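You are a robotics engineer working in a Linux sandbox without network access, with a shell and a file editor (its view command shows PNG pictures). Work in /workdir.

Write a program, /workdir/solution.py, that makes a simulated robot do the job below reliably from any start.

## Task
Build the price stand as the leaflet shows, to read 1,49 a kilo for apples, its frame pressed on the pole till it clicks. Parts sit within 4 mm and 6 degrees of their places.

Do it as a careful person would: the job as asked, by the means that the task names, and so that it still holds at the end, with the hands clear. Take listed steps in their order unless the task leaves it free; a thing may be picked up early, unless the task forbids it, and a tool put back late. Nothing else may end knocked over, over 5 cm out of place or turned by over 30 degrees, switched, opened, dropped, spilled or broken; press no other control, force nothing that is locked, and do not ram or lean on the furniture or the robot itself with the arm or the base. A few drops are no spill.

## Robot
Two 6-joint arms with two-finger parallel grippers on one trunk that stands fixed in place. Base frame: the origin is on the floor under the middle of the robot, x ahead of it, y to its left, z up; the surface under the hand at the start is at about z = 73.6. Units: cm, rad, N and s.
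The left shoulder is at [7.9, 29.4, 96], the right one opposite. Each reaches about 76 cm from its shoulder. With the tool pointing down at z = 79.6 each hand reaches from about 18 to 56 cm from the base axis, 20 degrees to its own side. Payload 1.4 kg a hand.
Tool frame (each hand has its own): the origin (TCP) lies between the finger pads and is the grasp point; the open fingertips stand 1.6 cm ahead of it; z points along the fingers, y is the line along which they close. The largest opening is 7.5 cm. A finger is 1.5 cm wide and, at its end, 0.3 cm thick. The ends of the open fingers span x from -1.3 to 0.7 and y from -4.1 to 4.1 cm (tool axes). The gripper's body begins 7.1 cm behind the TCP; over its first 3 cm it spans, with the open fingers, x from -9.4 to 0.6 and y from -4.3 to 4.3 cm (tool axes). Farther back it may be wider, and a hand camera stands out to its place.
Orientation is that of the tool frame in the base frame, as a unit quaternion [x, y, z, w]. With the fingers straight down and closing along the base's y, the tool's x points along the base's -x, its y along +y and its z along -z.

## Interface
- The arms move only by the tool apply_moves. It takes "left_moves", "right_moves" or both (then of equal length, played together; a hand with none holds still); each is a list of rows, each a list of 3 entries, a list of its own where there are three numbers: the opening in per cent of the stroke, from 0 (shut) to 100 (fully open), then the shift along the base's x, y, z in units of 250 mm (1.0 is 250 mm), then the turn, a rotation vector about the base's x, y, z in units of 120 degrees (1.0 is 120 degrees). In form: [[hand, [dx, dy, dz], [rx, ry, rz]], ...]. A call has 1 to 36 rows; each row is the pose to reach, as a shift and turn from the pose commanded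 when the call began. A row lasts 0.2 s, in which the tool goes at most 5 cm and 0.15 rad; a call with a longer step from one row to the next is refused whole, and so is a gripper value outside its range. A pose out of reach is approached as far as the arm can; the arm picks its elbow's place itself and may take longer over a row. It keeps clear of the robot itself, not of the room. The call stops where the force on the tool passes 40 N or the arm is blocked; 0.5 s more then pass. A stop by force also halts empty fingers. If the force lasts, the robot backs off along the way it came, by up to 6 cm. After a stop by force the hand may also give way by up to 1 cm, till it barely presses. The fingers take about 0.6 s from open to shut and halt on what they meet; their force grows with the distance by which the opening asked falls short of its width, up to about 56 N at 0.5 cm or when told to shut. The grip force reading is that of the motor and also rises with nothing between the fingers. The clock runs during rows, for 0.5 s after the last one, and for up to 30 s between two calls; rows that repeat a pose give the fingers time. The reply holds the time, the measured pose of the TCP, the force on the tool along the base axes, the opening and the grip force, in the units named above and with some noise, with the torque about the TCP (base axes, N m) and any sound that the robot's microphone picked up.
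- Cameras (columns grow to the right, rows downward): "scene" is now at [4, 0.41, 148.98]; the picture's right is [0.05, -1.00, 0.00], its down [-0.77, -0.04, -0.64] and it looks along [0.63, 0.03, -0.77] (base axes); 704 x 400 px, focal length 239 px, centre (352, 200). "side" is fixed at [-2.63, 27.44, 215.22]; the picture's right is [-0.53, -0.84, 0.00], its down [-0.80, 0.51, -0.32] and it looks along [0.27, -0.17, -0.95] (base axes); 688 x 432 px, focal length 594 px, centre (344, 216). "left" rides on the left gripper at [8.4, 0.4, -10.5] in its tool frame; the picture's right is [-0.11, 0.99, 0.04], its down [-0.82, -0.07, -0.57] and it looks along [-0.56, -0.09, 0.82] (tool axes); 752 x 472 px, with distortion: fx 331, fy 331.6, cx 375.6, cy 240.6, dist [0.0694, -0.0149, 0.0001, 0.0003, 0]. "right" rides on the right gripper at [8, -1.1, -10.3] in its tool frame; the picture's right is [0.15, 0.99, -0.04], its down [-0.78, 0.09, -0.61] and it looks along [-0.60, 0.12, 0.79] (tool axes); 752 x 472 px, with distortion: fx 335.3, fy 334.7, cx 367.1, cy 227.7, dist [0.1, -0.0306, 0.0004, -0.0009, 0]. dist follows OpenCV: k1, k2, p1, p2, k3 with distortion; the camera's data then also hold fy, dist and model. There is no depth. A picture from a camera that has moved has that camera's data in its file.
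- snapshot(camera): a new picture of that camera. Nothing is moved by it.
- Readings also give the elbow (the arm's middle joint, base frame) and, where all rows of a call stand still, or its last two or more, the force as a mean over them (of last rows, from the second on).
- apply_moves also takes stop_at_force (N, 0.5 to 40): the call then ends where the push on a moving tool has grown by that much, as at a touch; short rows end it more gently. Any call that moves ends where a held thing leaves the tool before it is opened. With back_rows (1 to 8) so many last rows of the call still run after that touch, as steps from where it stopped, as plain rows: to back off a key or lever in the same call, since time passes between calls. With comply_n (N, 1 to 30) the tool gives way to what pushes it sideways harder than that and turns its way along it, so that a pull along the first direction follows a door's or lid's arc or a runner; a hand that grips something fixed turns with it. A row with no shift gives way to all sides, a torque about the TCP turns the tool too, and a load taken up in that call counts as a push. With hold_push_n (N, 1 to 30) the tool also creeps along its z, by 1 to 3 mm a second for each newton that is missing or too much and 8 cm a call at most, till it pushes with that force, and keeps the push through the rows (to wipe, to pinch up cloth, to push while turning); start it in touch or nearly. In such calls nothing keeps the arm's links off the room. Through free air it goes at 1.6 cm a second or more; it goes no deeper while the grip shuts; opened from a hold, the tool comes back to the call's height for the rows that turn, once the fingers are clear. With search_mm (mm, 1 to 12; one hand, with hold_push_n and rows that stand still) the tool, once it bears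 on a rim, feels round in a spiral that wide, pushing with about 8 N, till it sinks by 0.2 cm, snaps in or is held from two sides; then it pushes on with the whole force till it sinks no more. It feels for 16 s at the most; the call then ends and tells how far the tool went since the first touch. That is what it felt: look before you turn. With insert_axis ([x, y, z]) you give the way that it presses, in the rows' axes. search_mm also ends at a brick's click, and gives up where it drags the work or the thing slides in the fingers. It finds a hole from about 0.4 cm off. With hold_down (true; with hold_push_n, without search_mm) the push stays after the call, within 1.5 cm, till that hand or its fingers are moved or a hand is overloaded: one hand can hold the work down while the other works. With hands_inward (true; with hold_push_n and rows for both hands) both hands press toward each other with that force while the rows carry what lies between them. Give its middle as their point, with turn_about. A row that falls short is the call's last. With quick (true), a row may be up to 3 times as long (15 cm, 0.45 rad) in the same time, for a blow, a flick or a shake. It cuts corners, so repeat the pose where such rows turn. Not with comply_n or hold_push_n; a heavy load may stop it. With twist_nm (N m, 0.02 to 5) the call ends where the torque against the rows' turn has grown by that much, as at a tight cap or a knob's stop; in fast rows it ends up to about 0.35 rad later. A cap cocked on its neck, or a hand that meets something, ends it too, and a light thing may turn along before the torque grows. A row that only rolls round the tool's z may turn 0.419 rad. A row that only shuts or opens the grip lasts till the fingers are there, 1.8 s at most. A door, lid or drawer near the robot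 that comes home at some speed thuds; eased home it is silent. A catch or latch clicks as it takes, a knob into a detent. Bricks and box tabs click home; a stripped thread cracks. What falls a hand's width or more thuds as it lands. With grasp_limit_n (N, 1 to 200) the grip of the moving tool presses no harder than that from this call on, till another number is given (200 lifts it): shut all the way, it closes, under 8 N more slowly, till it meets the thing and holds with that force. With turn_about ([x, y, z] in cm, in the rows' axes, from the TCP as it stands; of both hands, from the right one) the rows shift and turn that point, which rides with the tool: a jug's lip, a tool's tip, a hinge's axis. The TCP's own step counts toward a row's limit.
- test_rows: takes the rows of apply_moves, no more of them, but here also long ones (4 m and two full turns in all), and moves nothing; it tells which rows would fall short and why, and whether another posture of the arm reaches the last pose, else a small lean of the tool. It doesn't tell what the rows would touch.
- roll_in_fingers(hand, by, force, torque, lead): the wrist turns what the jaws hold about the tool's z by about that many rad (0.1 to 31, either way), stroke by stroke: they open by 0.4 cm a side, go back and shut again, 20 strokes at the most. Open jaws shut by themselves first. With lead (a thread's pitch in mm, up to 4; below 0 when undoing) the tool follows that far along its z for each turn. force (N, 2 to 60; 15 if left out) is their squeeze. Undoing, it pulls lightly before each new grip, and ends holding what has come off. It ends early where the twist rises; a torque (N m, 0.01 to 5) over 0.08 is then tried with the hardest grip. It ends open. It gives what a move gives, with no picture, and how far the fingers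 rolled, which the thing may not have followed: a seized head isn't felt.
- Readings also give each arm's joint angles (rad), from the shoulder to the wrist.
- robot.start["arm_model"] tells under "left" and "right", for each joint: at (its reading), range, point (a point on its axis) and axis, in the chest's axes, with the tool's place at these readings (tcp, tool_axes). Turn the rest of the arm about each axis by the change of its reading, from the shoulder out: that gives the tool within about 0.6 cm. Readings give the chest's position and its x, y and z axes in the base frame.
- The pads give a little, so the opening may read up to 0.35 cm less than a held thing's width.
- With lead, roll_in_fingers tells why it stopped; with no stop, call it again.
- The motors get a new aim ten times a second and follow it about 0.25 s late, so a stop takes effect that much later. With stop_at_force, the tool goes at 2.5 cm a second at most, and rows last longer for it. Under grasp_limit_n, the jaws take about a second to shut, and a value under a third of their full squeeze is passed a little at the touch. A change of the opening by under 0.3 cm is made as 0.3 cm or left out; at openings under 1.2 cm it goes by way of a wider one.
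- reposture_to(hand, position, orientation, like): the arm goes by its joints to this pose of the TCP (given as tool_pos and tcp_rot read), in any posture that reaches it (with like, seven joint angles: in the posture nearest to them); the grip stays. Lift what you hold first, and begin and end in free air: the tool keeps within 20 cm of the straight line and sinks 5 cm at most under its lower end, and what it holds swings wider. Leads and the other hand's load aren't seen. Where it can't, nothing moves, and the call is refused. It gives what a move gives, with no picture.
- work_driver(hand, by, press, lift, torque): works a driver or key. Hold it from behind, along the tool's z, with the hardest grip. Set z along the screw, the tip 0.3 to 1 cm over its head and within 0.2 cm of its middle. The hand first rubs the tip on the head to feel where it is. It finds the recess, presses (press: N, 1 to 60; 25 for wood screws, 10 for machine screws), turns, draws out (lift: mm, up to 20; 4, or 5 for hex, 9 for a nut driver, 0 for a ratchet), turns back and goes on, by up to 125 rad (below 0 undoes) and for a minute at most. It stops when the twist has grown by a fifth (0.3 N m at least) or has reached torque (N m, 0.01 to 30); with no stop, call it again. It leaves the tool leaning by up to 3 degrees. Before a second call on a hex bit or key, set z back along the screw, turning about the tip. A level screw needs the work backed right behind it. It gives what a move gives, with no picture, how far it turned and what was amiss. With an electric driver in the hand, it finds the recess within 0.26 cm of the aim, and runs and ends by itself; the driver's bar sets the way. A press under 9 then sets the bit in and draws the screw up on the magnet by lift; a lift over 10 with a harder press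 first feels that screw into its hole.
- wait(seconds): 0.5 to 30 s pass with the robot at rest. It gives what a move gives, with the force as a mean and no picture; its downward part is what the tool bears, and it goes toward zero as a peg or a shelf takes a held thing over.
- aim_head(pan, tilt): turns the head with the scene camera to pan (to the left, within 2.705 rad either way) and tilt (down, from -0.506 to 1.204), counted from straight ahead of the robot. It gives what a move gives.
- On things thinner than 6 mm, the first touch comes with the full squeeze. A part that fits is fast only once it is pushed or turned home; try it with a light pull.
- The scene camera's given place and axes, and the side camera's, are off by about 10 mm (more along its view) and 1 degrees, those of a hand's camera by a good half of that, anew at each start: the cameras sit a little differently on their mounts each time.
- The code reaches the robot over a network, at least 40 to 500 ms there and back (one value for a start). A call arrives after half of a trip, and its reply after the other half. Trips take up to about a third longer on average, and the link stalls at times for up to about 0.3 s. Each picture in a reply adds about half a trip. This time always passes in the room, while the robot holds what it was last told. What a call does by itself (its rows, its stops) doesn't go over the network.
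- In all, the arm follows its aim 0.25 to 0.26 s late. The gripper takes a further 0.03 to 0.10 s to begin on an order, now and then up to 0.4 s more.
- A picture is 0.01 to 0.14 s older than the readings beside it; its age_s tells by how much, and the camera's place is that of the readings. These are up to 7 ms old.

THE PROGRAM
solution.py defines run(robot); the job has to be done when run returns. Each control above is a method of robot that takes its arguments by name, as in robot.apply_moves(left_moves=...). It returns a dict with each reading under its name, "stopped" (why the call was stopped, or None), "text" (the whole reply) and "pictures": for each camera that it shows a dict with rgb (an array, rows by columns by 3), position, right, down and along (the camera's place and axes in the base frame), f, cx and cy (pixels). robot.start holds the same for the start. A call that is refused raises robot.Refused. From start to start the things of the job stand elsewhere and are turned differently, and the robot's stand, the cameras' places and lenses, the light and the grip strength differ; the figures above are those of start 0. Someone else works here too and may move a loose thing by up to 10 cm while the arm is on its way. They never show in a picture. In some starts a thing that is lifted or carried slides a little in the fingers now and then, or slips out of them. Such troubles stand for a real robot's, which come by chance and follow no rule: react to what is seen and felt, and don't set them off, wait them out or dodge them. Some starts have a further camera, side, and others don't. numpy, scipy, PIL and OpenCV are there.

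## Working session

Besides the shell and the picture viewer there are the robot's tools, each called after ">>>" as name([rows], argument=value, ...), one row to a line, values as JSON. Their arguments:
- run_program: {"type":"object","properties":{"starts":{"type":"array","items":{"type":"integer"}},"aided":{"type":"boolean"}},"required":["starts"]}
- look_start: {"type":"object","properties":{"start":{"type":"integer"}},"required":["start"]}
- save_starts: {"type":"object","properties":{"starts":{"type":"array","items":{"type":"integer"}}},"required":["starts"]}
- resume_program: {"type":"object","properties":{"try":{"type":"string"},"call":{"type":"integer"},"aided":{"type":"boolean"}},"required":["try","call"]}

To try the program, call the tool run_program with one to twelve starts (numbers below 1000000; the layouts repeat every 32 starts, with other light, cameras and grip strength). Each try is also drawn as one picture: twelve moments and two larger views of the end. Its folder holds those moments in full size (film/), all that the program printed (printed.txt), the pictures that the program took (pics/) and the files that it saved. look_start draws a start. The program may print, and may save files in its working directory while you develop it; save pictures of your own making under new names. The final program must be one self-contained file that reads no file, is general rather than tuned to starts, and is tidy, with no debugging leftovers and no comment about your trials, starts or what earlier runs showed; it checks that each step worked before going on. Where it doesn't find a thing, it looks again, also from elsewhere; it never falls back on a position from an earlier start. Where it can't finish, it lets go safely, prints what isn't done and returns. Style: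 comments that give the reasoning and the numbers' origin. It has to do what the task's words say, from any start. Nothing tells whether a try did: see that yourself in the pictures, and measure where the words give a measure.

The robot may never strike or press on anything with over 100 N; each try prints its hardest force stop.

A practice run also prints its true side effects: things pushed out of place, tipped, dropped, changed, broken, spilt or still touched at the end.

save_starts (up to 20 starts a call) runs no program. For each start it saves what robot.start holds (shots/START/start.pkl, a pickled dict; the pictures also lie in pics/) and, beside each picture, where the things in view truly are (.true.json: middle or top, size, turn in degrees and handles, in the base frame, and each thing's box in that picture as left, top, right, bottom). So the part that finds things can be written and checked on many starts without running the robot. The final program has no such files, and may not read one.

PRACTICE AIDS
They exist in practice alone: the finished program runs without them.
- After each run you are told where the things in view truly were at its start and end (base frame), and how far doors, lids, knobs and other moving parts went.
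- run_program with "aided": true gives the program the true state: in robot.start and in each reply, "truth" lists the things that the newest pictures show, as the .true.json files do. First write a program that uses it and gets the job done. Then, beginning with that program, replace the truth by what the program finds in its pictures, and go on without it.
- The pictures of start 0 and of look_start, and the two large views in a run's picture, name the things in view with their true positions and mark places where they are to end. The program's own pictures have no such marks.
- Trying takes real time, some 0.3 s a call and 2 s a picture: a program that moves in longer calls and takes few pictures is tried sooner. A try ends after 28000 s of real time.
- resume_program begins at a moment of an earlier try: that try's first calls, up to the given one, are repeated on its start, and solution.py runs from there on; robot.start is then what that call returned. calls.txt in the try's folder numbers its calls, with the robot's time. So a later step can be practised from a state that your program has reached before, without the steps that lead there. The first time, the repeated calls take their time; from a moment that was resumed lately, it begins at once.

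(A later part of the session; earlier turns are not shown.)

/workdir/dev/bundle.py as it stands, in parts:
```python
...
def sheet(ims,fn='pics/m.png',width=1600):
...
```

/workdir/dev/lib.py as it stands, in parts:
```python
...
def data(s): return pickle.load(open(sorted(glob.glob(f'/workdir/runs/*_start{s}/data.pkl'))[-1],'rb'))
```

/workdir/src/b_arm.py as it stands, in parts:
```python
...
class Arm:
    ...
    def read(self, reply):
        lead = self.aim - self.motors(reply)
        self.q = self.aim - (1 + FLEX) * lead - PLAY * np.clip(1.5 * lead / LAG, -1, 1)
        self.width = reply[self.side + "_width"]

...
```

```bash
cd /workdir; for f in dev/build.sh dev/sum.sh dev/harness.py dev/quiet.py dev/lib.py dev/sv0.py dev/x_1.py dev/x_data.py dev/replay.py dev/ks.py dev/ed.py dev/truthworld.py; do echo "#### $f"; cat $f; done; sed -n 1,50p dev/bundle.py | grep -n "def " 
```

```text
#### dev/build.sh
#!/bin/bash
# build.sh [harness]: solution.py = sources (+ a development harness)
cd /workdir; cat src/*.py $@ > solution.py; python3 -m py_compile solution.py && wc -l solution.py
#### dev/sum.sh
#!/bin/bash
cd /workdir; date
for d in runs/$1*; do echo -n "${d#runs/}: "; grep -E "^(=====|height|try|[0-9]|station|TROUBLE|\w+Error|Not done)|NOTE" $d/log.txt | sed -E 's/([0-9]\.[0-9]{2})[0-9]+/\1/g; s/height over rim/rim/; s/height/h/; s/===== (tile )?/|/; s/ +/ /g' | grep -v "first touch" | cut -c1-200 | tr '\n' ' '; echo; done
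#### dev/harness.py
import json,re,pickle,os,time,glob,traceback
np.set_printoptions(precision=2,suppress=True,linewidth=200)
exec(open('/workdir/dev/bundle.py').read())
exec(open('/workdir/dev/truthworld.py').read())
class Proxy:
    def __init__(s,r,n=0): s.r=r;s.n=n;s.start=r.start;s.Refused=r.Refused;s.truth={t['name']:t for t in r.start.get('truth',[])};s.verbose=False
    def __getattr__(s,k):
        f=getattr(s.r,k)
        def call(**kw):
            s.n+=1
            try: rep=s.rep=f(**kw)
            except s.Refused as e: print(f'   [{s.n}] {k}: NOTE refused',e);s.n-=1;raise
            for t in rep.get('truth') or []: s.truth[t['name']]=t
            t=rep.get('text','')
            odd=[l for l in t.split('\n') if l and not re.match(r"(left|right)(_\w+|_mean force|_joint angles| joints allow a turn about the tool's z of):|chest |head pan|t:|truth|taken",l)]
            if rep.get('stopped') or odd: print(f'   [{s.n}] {k}: NOTE',odd)
            return rep
        return call
def deg(x): return np.r_[x[:3],np.degrees(x[3:])]
_look=Rig.look
def look(self,arms,names,focus=(),**kw):
    before={n:self.place(n) for n in names};e0={a.side:a.tool for a in arms};d=[round(float(a.doubt),2) for a in arms];t=time.time();self.last=None
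    with open('looks.pkl','ab') as fh: pickle.dump((self.robot.n,dumps(self),[a.side for a in arms],names,focus,kw),fh)
    try: r=_look(self,arms,names,focus,**kw)
    finally:
        f=self.last
        if f is not None:
            print(f' look[{self.robot.n}] {"+".join(a.side[0] for a in arms)} doubt{d} {time.time()-t:.1f}s',' '.join(f'{n.split()[-1]}:'+'/'.join(f'{f.quality(n,v)[0]:.2f}' for v in f.views) for n in names),
              *[f'd{a.side[0]}{deg(twist(inv(e0[a.side])@a.tool))}' for a in arms],*[f'd_{n}{deg(twist(inv(before[n])@self.place(n)))}' for n in focus])
            for v in f.views: cv2.imwrite(f'k{self.robot.n:03d}{v[0]}.jpg',draw(f,v,2,True)[...,::-1],[1,88])
    return r
Rig.look=look
import sys,types
_m=sys.modules['sol']=types.ModuleType('sol')
for _k,_v in list(globals().items()):
    if isinstance(_v,type) and _v.__module__==__name__: _v.__module__='sol';setattr(_m,_k,_v)
def dumps(g):
    r,last,sh=g.robot,getattr(g,'last',None),g.world.shapes;g.robot=g.left.robot=g.right.robot=g.last=g.world.shapes=None
    b=pickle.dumps((r.n,g.__dict__));g.robot=g.left.robot=g.right.robot=r;g.last=last;g.world.shapes=sh
    return b
def save(g,tag):
    open(f'state_{tag}.pkl','wb').write(dumps(g));print(f'== checkpoint {tag} at call {g.robot.n}')
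def load(cls,robot,path):
    n,d=pickle.loads(open(path,'rb').read() if isinstance(path,str) else path);g=cls.__new__(cls);g.__dict__=d
    g.robot=g.left.robot=g.right.robot=Proxy(robot,n);g.world.shapes=World(g.world.scale,0).shapes
    g.left.other,g.right.other=g.right,g.left
    for a in g.arms: a.__dict__.setdefault('heard','')
    for k,(p,s,seat) in g.world.rests.items():
        if tuple(s)==ON_TABLE: g.world.rests[k]=(p,ON_TABLE,seat)
    return g
def aided_world(g):
    robot=g.robot
    for a in g.arms:
        ql,a.mount=g.calibrate(a,View(robot.start['pictures'][a.side]));print('calibrated',a.side,round(ql,2))
        a.travel([PARKED[a.side]])
    robot.aim_head(pan=.1,tilt=.95);robot.snapshot(camera='scene');T=robot.truth
    w=g.world=truth_world(T,T['parts board']['size'][0]/27)
    for f in glob.glob('/workdir/shots/*/pics/000_*.true.json'):
        U={t['name']:t for t in json.load(open(f))['things']}
        if 'leaflet' not in T and 'leaflet' in U and 'tile rack' in U and norm(vec(*U['tile rack']['centre'][:2])-T['tile rack']['centre'][:2])<.15: T['leaflet']=U['leaflet']
    if 'leaflet' in T:
        t=T['leaflet'];w.poses['leaflet']=shift(*t['centre'][:2],w.table)@rz(rad(t['yaw']))@shift(0,-8,0)
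    for n in w.poses:
        w.rests[n]=('table',ON_TABLE,None) if n in('foot','board','rack','leaflet') else ('table',LYING,None) if n=='frame' else ('rack' if 'tile' in n else 'board',STANDING,None)
def resume(robot,run,n):
    "state as it was before the look that began after call n"
    fh=open(glob.glob(f'/workdir/runs/{run}*')[0]+'/looks.pkl','rb')
    while True:
        r=pickle.load(fh)
        if r[0]==n: break
    g=load(Job,robot,r[1]);return g,[getattr(g,s) for s in r[2]],r[3],r[4]
_follow=Arm.follow
def follow(self,path,*a):
    q0=self.q.copy();lag=self.lag.copy();r=_follow(self,path,*a)
    with open('moves.pkl','ab') as fh: pickle.dump((self.robot.n,self.side,q0,np.array(path),self.q.copy(),self.aim.copy(),lag,self.held),fh)
    d=deg(twist(inv(forward(self.side,path[-1]))@forward(self.side,self.q)))
    print(f'   mv[{self.robot.n}] {self.side[0]} {sys._getframe(1).f_code.co_name} {apart(forward(self.side,q0),forward(self.side,path[-1]))[0]:.1f} miss',(forward(self.side,self.q)-forward(self.side,path[-1]))[:3,3],'q',np.round(1000*(self.q-path[-1])).astype(int),'F',self.robot.rep[self.side+'_ft_force'])
    return r
Arm.follow=follow
def states(run):
    fh=open(glob.glob(f'/workdir/runs/{run}*')[0]+'/looks.pkl','rb');out={}
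    while True:
        try: r=pickle.load(fh)
        except EOFError: return out
        out[r[0]]=r
class Nobody:
    Refused=Exception;start={}
def offline(run,n=None):
    S=states(run);g=load(Job,Nobody(),S[max(k for k in S if n is None or k<=n)][1])
    for a in g.arms: a.__dict__.setdefault('load',0)
    return g
Job.mark=lambda g,n:save(g,n.split()[-1])
def moves(run):
    fh=open(glob.glob(f'/workdir/runs/{run}*')[0]+'/moves.pkl','rb');out=[]
    while True:
        try: out.append(pickle.load(fh))
        except EOFError: return out

def checkpoint(robot,pattern):
    for path in glob.glob(f'/workdir/runs/{pattern}'):
        g=load(Job,robot,path)
        if all(np.abs(a.motors(robot.start)-a.q).max()<0.012 for a in g.arms):
            print(path)
            for a in g.arms: a.reset(robot.start)
            return g
#### dev/quiet.py
_run=run
def run(robot):
    out=sys.stdout
    with open('log.txt','w',buffering=1) as sys.stdout:
        try: _run(robot)
        except BaseException: traceback.print_exc(file=sys.stdout);print('CRASH',traceback.format_exc()[-300:],file=out)
    sys.stdout=out
#### dev/lib.py
import glob,json,pickle,sys,time,os
for _f in sorted(glob.glob('/workdir/src/*.py')): exec(compile(open(_f).read(),_f,'exec'))
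np.set_printoptions(precision=2,suppress=True,linewidth=180)
SC={int(k):v for k,v in json.load(open('/workdir/dev/scales.json')).items()}
exec(open('/workdir/dev/bundle.py').read())
def truth(s):
    T={}
    for f in sorted(glob.glob(f'/workdir/shots/{s}/pics/*.true.json')):
        for t in json.load(open(f))['things']: T[t['name']]=t
    return T
def start(s): return pickle.load(open(f'/workdir/shots/{s}/start.pkl','rb'))
class Fake:
    def __init__(s,st): s.start=st
exec(open('/workdir/dev/truthworld.py').read())
def data(s): return pickle.load(open(sorted(glob.glob(f'/workdir/runs/*_start{s}/data.pkl'))[-1],'rb'))
#### dev/sv0.py
exec(open('dev/lib.py').read())
ims=[]
for s in map(int,sys.argv[2:]):
    d=data(s);T=d['truth'];tw=truth_world(T,SC[s%32])
    g=Job(Fake(d['start']));p=d['head']['pictures']['scene'];g.head=camera_pose(p);views={'scene':View(p)};w=g.world;out=f'{s} {tw.scale:.2f}';t=time.time()
    for n in ('foot','board','rack','leaflet','frame'):
        notes=[];g.note=lambda n,M,seat,c,e:notes.append((round(float(c+e),2),round(float(c),2),M[:2,3].round().astype(int).tolist(),int(np.degrees(yaw_of(M)))))
        ok=g.seek(views,'scene',n,(48,0),62);notes.sort(reverse=True)
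        if n==sys.argv[1]: print(notes)
        if not ok: out+=f' {n} NONE';continue
        M=w.poses[n];out+=f' | {n} {notes[0][:2]}'
        if n in tw.poses: out+=f' {norm((M-tw.poses[n])[:2,3]):.1f} {np.degrees(wrap(yaw_of(M)-yaw_of(tw.poses[n]),2*np.pi/SYMMETRY.get(n,1))):.0f}'
        elif n in T: out+=f" {apply(inv(shift(*T[n]['centre'])@rz(rad(T[n]['yaw']))),M[:3,3])[:2].round(1)} {np.degrees(yaw_of(M))-T[n]['yaw']:.0f}"
    print(out,'%.0fs'%(time.time()-t))
    f=g.scene(list(w.poses),views);f.match(2);ims.append(draw(f,'scene',1.5,True,1))
sheet(ims,width=1900)
#### dev/x_1.py
def run(robot):
    g=Job(Proxy(robot));aided_world(g);w=g.world;t=time.time()
    try:
        g.place_foot();print('station',g.station[:2,3],np.degrees(yaw_of(g.station)),time.time()-t)
        for n in list(JOINTS)[1:]: print('=====',n);g.insert(n)
        for a in g.arms: g.park(a)
    except Trouble as e: print('TROUBLE',e)
    sys.stdout.flush()
#### dev/x_data.py
def run(robot):
    g=Job(Proxy(robot));out={}
    aided_world(g);w=g.world;out['head']=g.robot.rep;out['truth']=g.robot.truth
    for a,n,d in((g.right,'rack',(25,29)),(g.left,'board',(30,34))):
        M=w.poses[n];want=unit(M[:3,:3]@[0,-1,1])
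        if not g.face(a,apply(M,[[x,y,4.5] for x in(-7,7) for y in(-5,3)]),lambda u:3*u@want,d,without=list(w.poses)): print('no view',n);continue
        out[a.side]=dict(pic=robot.snapshot(camera=a.side)['pictures'][a.side],q=a.q,width=a.width)
    out['start']=dict(robot.start);out['start']['pictures']={k:v for k,v in robot.start['pictures'].items() if k in('left','right')}
    pickle.dump(out,open('data.pkl','wb'))
#### dev/replay.py
# offline replay of recorded looks
import glob,json,pickle,sys,time,os
for _f in sorted(glob.glob('/workdir/src/*.py')): exec(compile(open(_f).read(),_f,'exec'))
exec(open('/workdir/dev/harness.py').read());Rig.look=_look
def looks(run):
    d=glob.glob(f'/workdir/runs/{run}*')[0];out={};fh=open(d+'/looks.pkl','rb')
    files=sorted((f for f in glob.glob(d+'/pics/*.png') if not f.split('/')[-1].startswith('000_')),key=lambda f:int(f.split('/')[-1].split('_')[0]))
    calls=[int(l.split()[0]) for l in open(d+'/calls.txt') if 'snapshot' in l];pic=dict(zip(calls[::-1],files[::-1]))
    while True:
        try: r=pickle.load(fh)
        except EOFError: break
        out[r[0]+len(r[2])]=(*r,pic)
    return out
class Player:
    Refused=Exception;start={}
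    def __init__(s,n,pic): s.n=n;s.pic=pic
    def snapshot(s,camera):
        s.n+=1;f=s.pic[s.n];assert camera in f.split('/')[-1],(camera,f);p=json.load(open(f[:-3]+'json'));p['rgb']=cv2.imread(f)[...,::-1]
        return dict(pictures={camera:p})
def state(rec):
    n,b,sides,names,focus,kw,pic=rec;g=load(Job,Player(n,pic),b)
    return g,[getattr(g,s) for s in sides],names,focus
def again(rec):
    g,arms,names,focus=state(rec)
    try: g.look(arms,names,focus,**rec[5])
    except Trouble as e: print('TROUBLE',e)
    return g
#### dev/ks.py
# ks.py run scale names...  : sheet of the debug drawings
import sys,glob,cv2,numpy as np
exec(open('/workdir/dev/bundle.py').read())
d=glob.glob(f'/workdir/runs/{sys.argv[1]}*')[0];h=int(sys.argv[2]);ims=[]
for k in sys.argv[3:]:
    for f in sorted(glob.glob(f'{d}/k{k}*.jpg')):
        im=cv2.imread(f)[...,::-1];s=min(h/im.shape[0],1.6*h/im.shape[1],1.5);im=cv2.resize(im,None,fx=s,fy=s,interpolation=cv2.INTER_AREA).copy()
        cv2.putText(im,f.split('/')[-1][1:-4],(2,14),0,.5,(255,0,255),2);ims.append(im)
sheet(ims,'/workdir/pics/m.png',1800)
#### dev/ed.py
def sub(f,a,b,n=1):
    s=open('/workdir/src/'+f).read();assert a in s,(f,a);open('/workdir/src/'+f,'w').write(s.replace(a,b) if n==0 else s.replace(a,b,n))
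def cut(f,a,b,new):
    "replace from the start of a up to (not including) b"
    s=open('/workdir/src/'+f).read();i=s.index(a);j=s.index(b,i+1) if b else len(s);open('/workdir/src/'+f,'w').write(s[:i]+new+s[j:])
def app(f,t): open('/workdir/src/'+f,'a').write(t)
#### dev/truthworld.py
def truth_world(T,s):
    w=World(s,T['price stand foot']['foot_top_z'][0]);tp=lambda t:shift(*t['centre'][:2],t['foot_top_z'][0])@rz(rad(t['yaw']))
    for k,n in(('price stand foot','foot'),('square pole','pole'),('apple card','card'),('parts board','board'),('tile rack','rack')):
        if k in T: w.poses[n]=tp(T[k])
    for k,t in T.items():
        if k.endswith(' tile'): w.poses['tile '+k.split()[-2]]=tp(t)
    if 'price frame' in T:
        t=T['price frame'];w.poses['frame']=shift(*t['centre'])@rz(rad(t['yaw']))@rx(np.pi/2)@w.at(0,0,-3.7)
    return w
2:def schur(fits,points_of,x,sig,x0):
7:        def stack():
27:def draw(f,v,sc=2,box=None,gain=1.3):
40:def sheet(ims,fn='pics/m.png',width=1600):
```

```bash
cd /workdir; cat dev/showdata.py; sed -n 27,50p dev/bundle.py; python3 dev/sv0.py x 96 97 100 107
```

```text
exec(open('dev/lib.py').read())
def data(s): return pickle.load(open(glob.glob(f'/workdir/runs/*_start{s}/data.pkl')[-1],'rb'))
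ims=[]
for s in map(int,sys.argv[1:]):
    d=data(s)
    ims.append(cv2.resize(d['head']['pictures']['scene']['rgb'][20:330,150:560],None,fx=1.5,fy=1.5))
    for k in('left','right'):
        if k in d: ims.append(cv2.resize(d[k]['pic']['rgb'][::-1,::-1],None,fx=.8,fy=.8))
sheet(ims,width=1830)
def draw(f,v,sc=2,box=None,gain=1.3):
    im=(255*np.clip(f.views[v].rgb/255.*gain,0,1)**.8).astype('uint8');im=cv2.resize(im,None,fx=sc,fy=sc,interpolation=cv2.INTER_CUBIC);allp=[]
    for name,b in f.bodies.items():
        if b[3] is not None and v not in b[3]: continue
        _,_,px,nn,w,idx=f.visible(v,name);m=f.found.get((v,name));allp.append(px)
        ok={} if m is None else dict(zip(m['index'],m['strength']*np.exp(-m['miss']**2)))
        for p,i in zip(px,idx):
            q=(p+.5)*sc-.5;o=ok.get(i,0)
            cv2.circle(im,(int(q[0]*16),int(q[1]*16)),int(16*min(1.2,.5*sc)),(0,255,0) if o>.3 else (255,0,0),-1,cv2.LINE_AA,4)
    if box is True and allp and len(np.vstack(allp)):
        p=np.vstack(allp);box=np.r_[np.maximum(p.min(0)-12,0),p.max(0)+12].astype(int)
    if box is not None and box is not True: im=im[int(box[1]*sc):int(box[3]*sc),int(box[0]*sc):int(box[2]*sc)]
    return im if v=='scene' else im[::-1,::-1]
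def sheet(ims,fn='pics/m.png',width=1600):
    rows=[[]]
    for im in ims:
        if sum(i.shape[1] for i in rows[-1])+im.shape[1]>width and rows[-1]: rows.append([])
        rows[-1].append(im)
    out=np.zeros((sum(max(i.shape[0] for i in r) for r in rows),max(sum(i.shape[1] for i in r) for r in rows),3),np.uint8);y=0
    for r in rows:
        x=0
        for i in r: out[y:y+i.shape[0],x:x+i.shape[1]]=i;x+=i.shape[1]
        y+=max(i.shape[0] for i in r)
    cv2.imwrite(fn,out[...,::-1])
96 0.96 | foot (1.61, 0.96) 2.2 -1 | board (1.11, 0.73) 2.4 -3 | rack (1.17, 0.72) 2.0 -0 | leaflet (1.46, 0.81) [ 2.1 -7.6] -2 | frame (1.35, 0.74) 2.8 0 3s
97 0.99 | foot (1.82, 0.92) 2.4 -1 | board (1.33, 0.85) 2.4 -1 | rack (1.22, 0.69) 3.0 -2 | leaflet (1.32, 0.67) | frame (1.59, 0.83) 2.1 -1 3s
100 0.95 | foot (1.78, 0.99) 3.2 1 | board (1.36, 0.88) 3.1 -1 | rack (1.17, 0.72) 2.6 0 | leaflet (1.39, 0.76) | frame (1.54, 0.82) 3.3 1 3s
107 0.97 | foot (1.71, 1.0) 2.7 -0 | board (1.4, 0.91) 2.4 -2 | rack (1.2, 0.76) 3.2 3 | leaflet (1.38, 0.75) [-2.3 -3.1] -2 | frame (1.35, 0.65) 3.8 1 3s
```

View /workdir/pics/m.png

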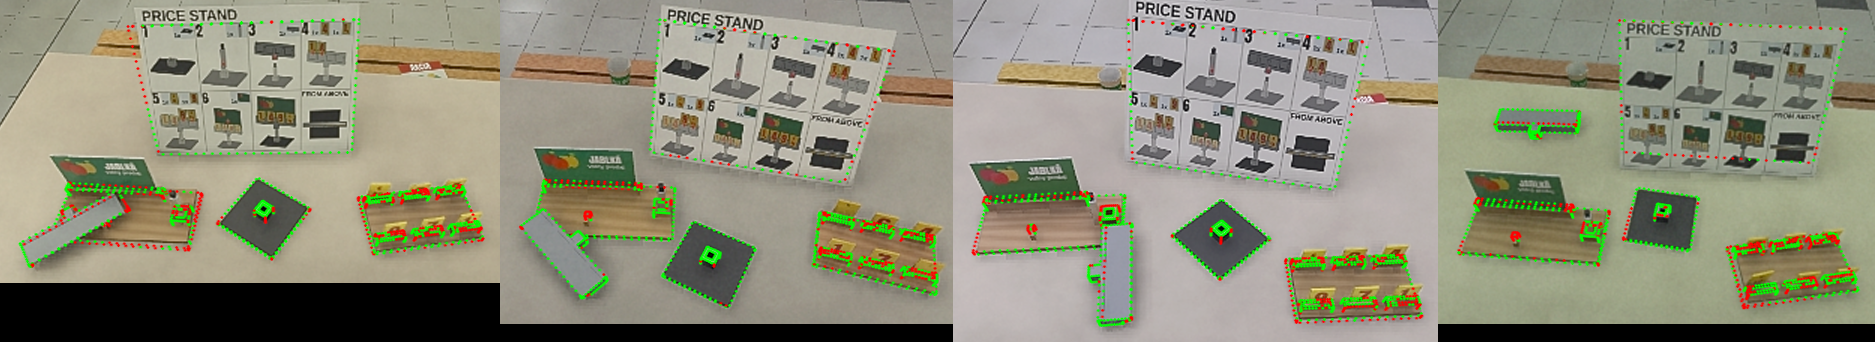

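```bash
cd /workdir; python3 dev/showdata.py 96 97 100 107
```

```text
(no output)
```

View /workdir/pics/m.png

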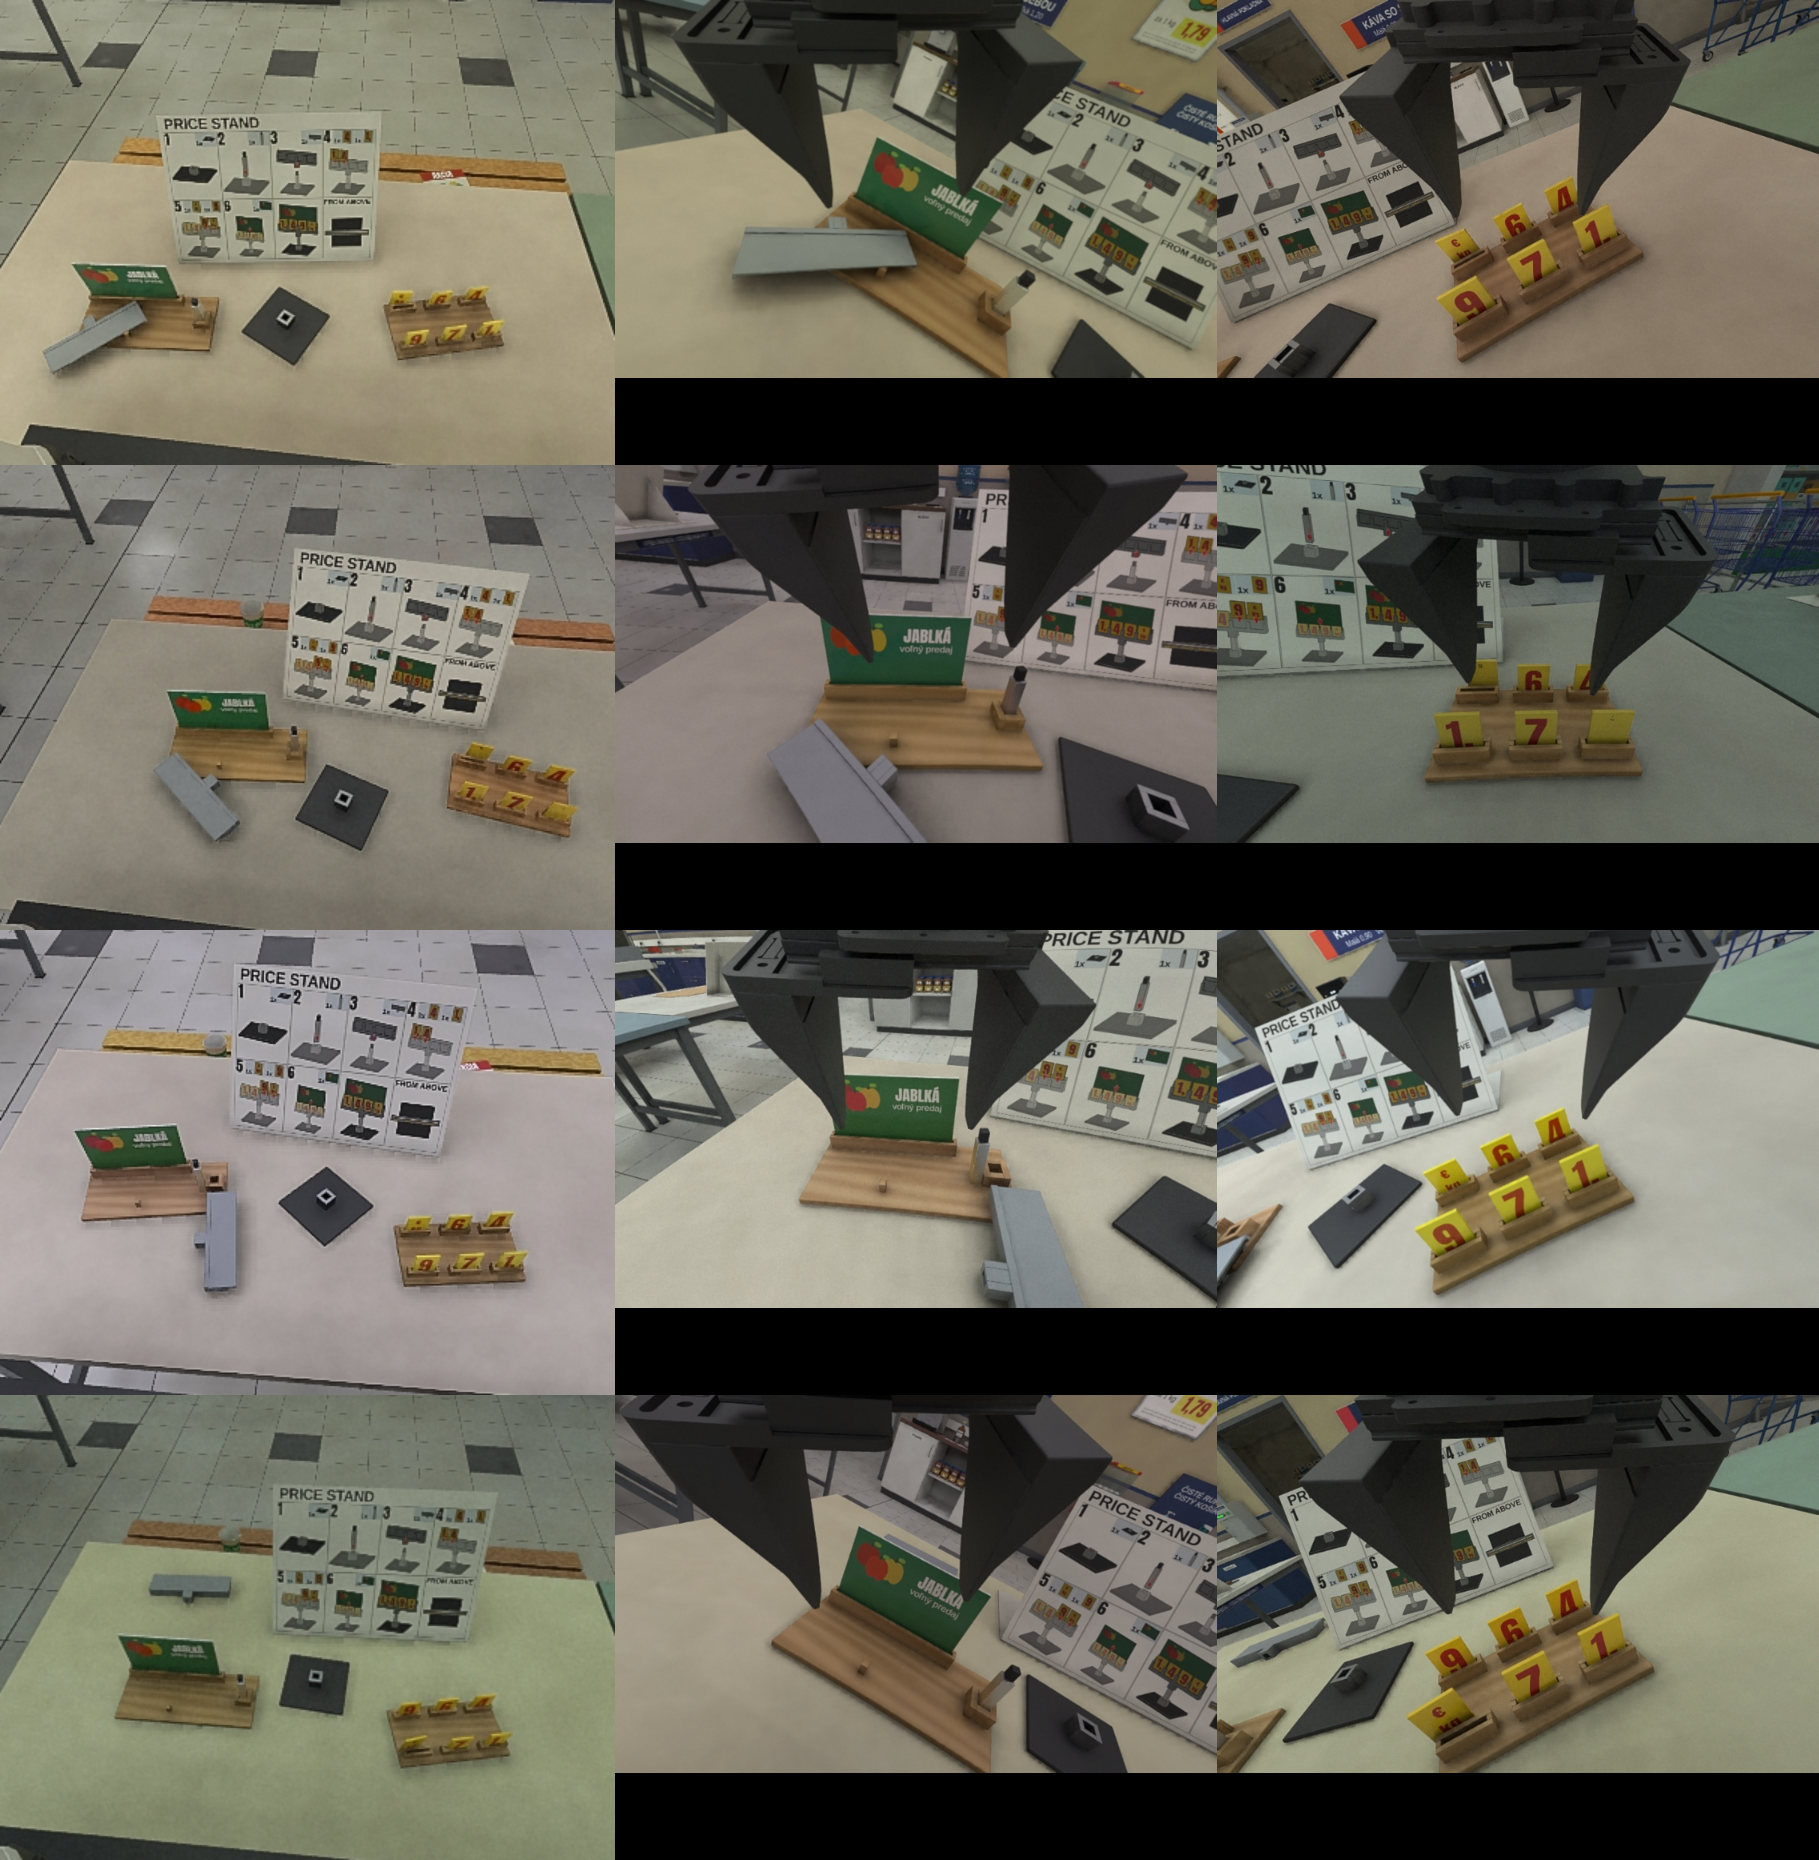

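```bash
cd /workdir; cat > /tmp/a.py <<'E'
exec(open('dev/lib.py').read())
d=data(100);im=d['head']['pictures']['scene']['rgb']
big=cv2.resize(im[30:185,290:480],None,fx=6,fy=6,interpolation=cv2.INTER_CUBIC)
src=np.float32([[234,963-930],[479,986-930],[443,1160-930],[229,1130-930]])/1.5+[150,20]
H=cv2.getPerspectiveTransform(np.float32(src),np.float32([[40,40],[880,40],[880,600],[40,600]]))
r=cv2.warpPerspective(im,H,(920,640),flags=cv2.INTER_CUBIC)
sheet([r],width=2100)
E
python3 /tmp/a.py
```

```text
(no output)
```

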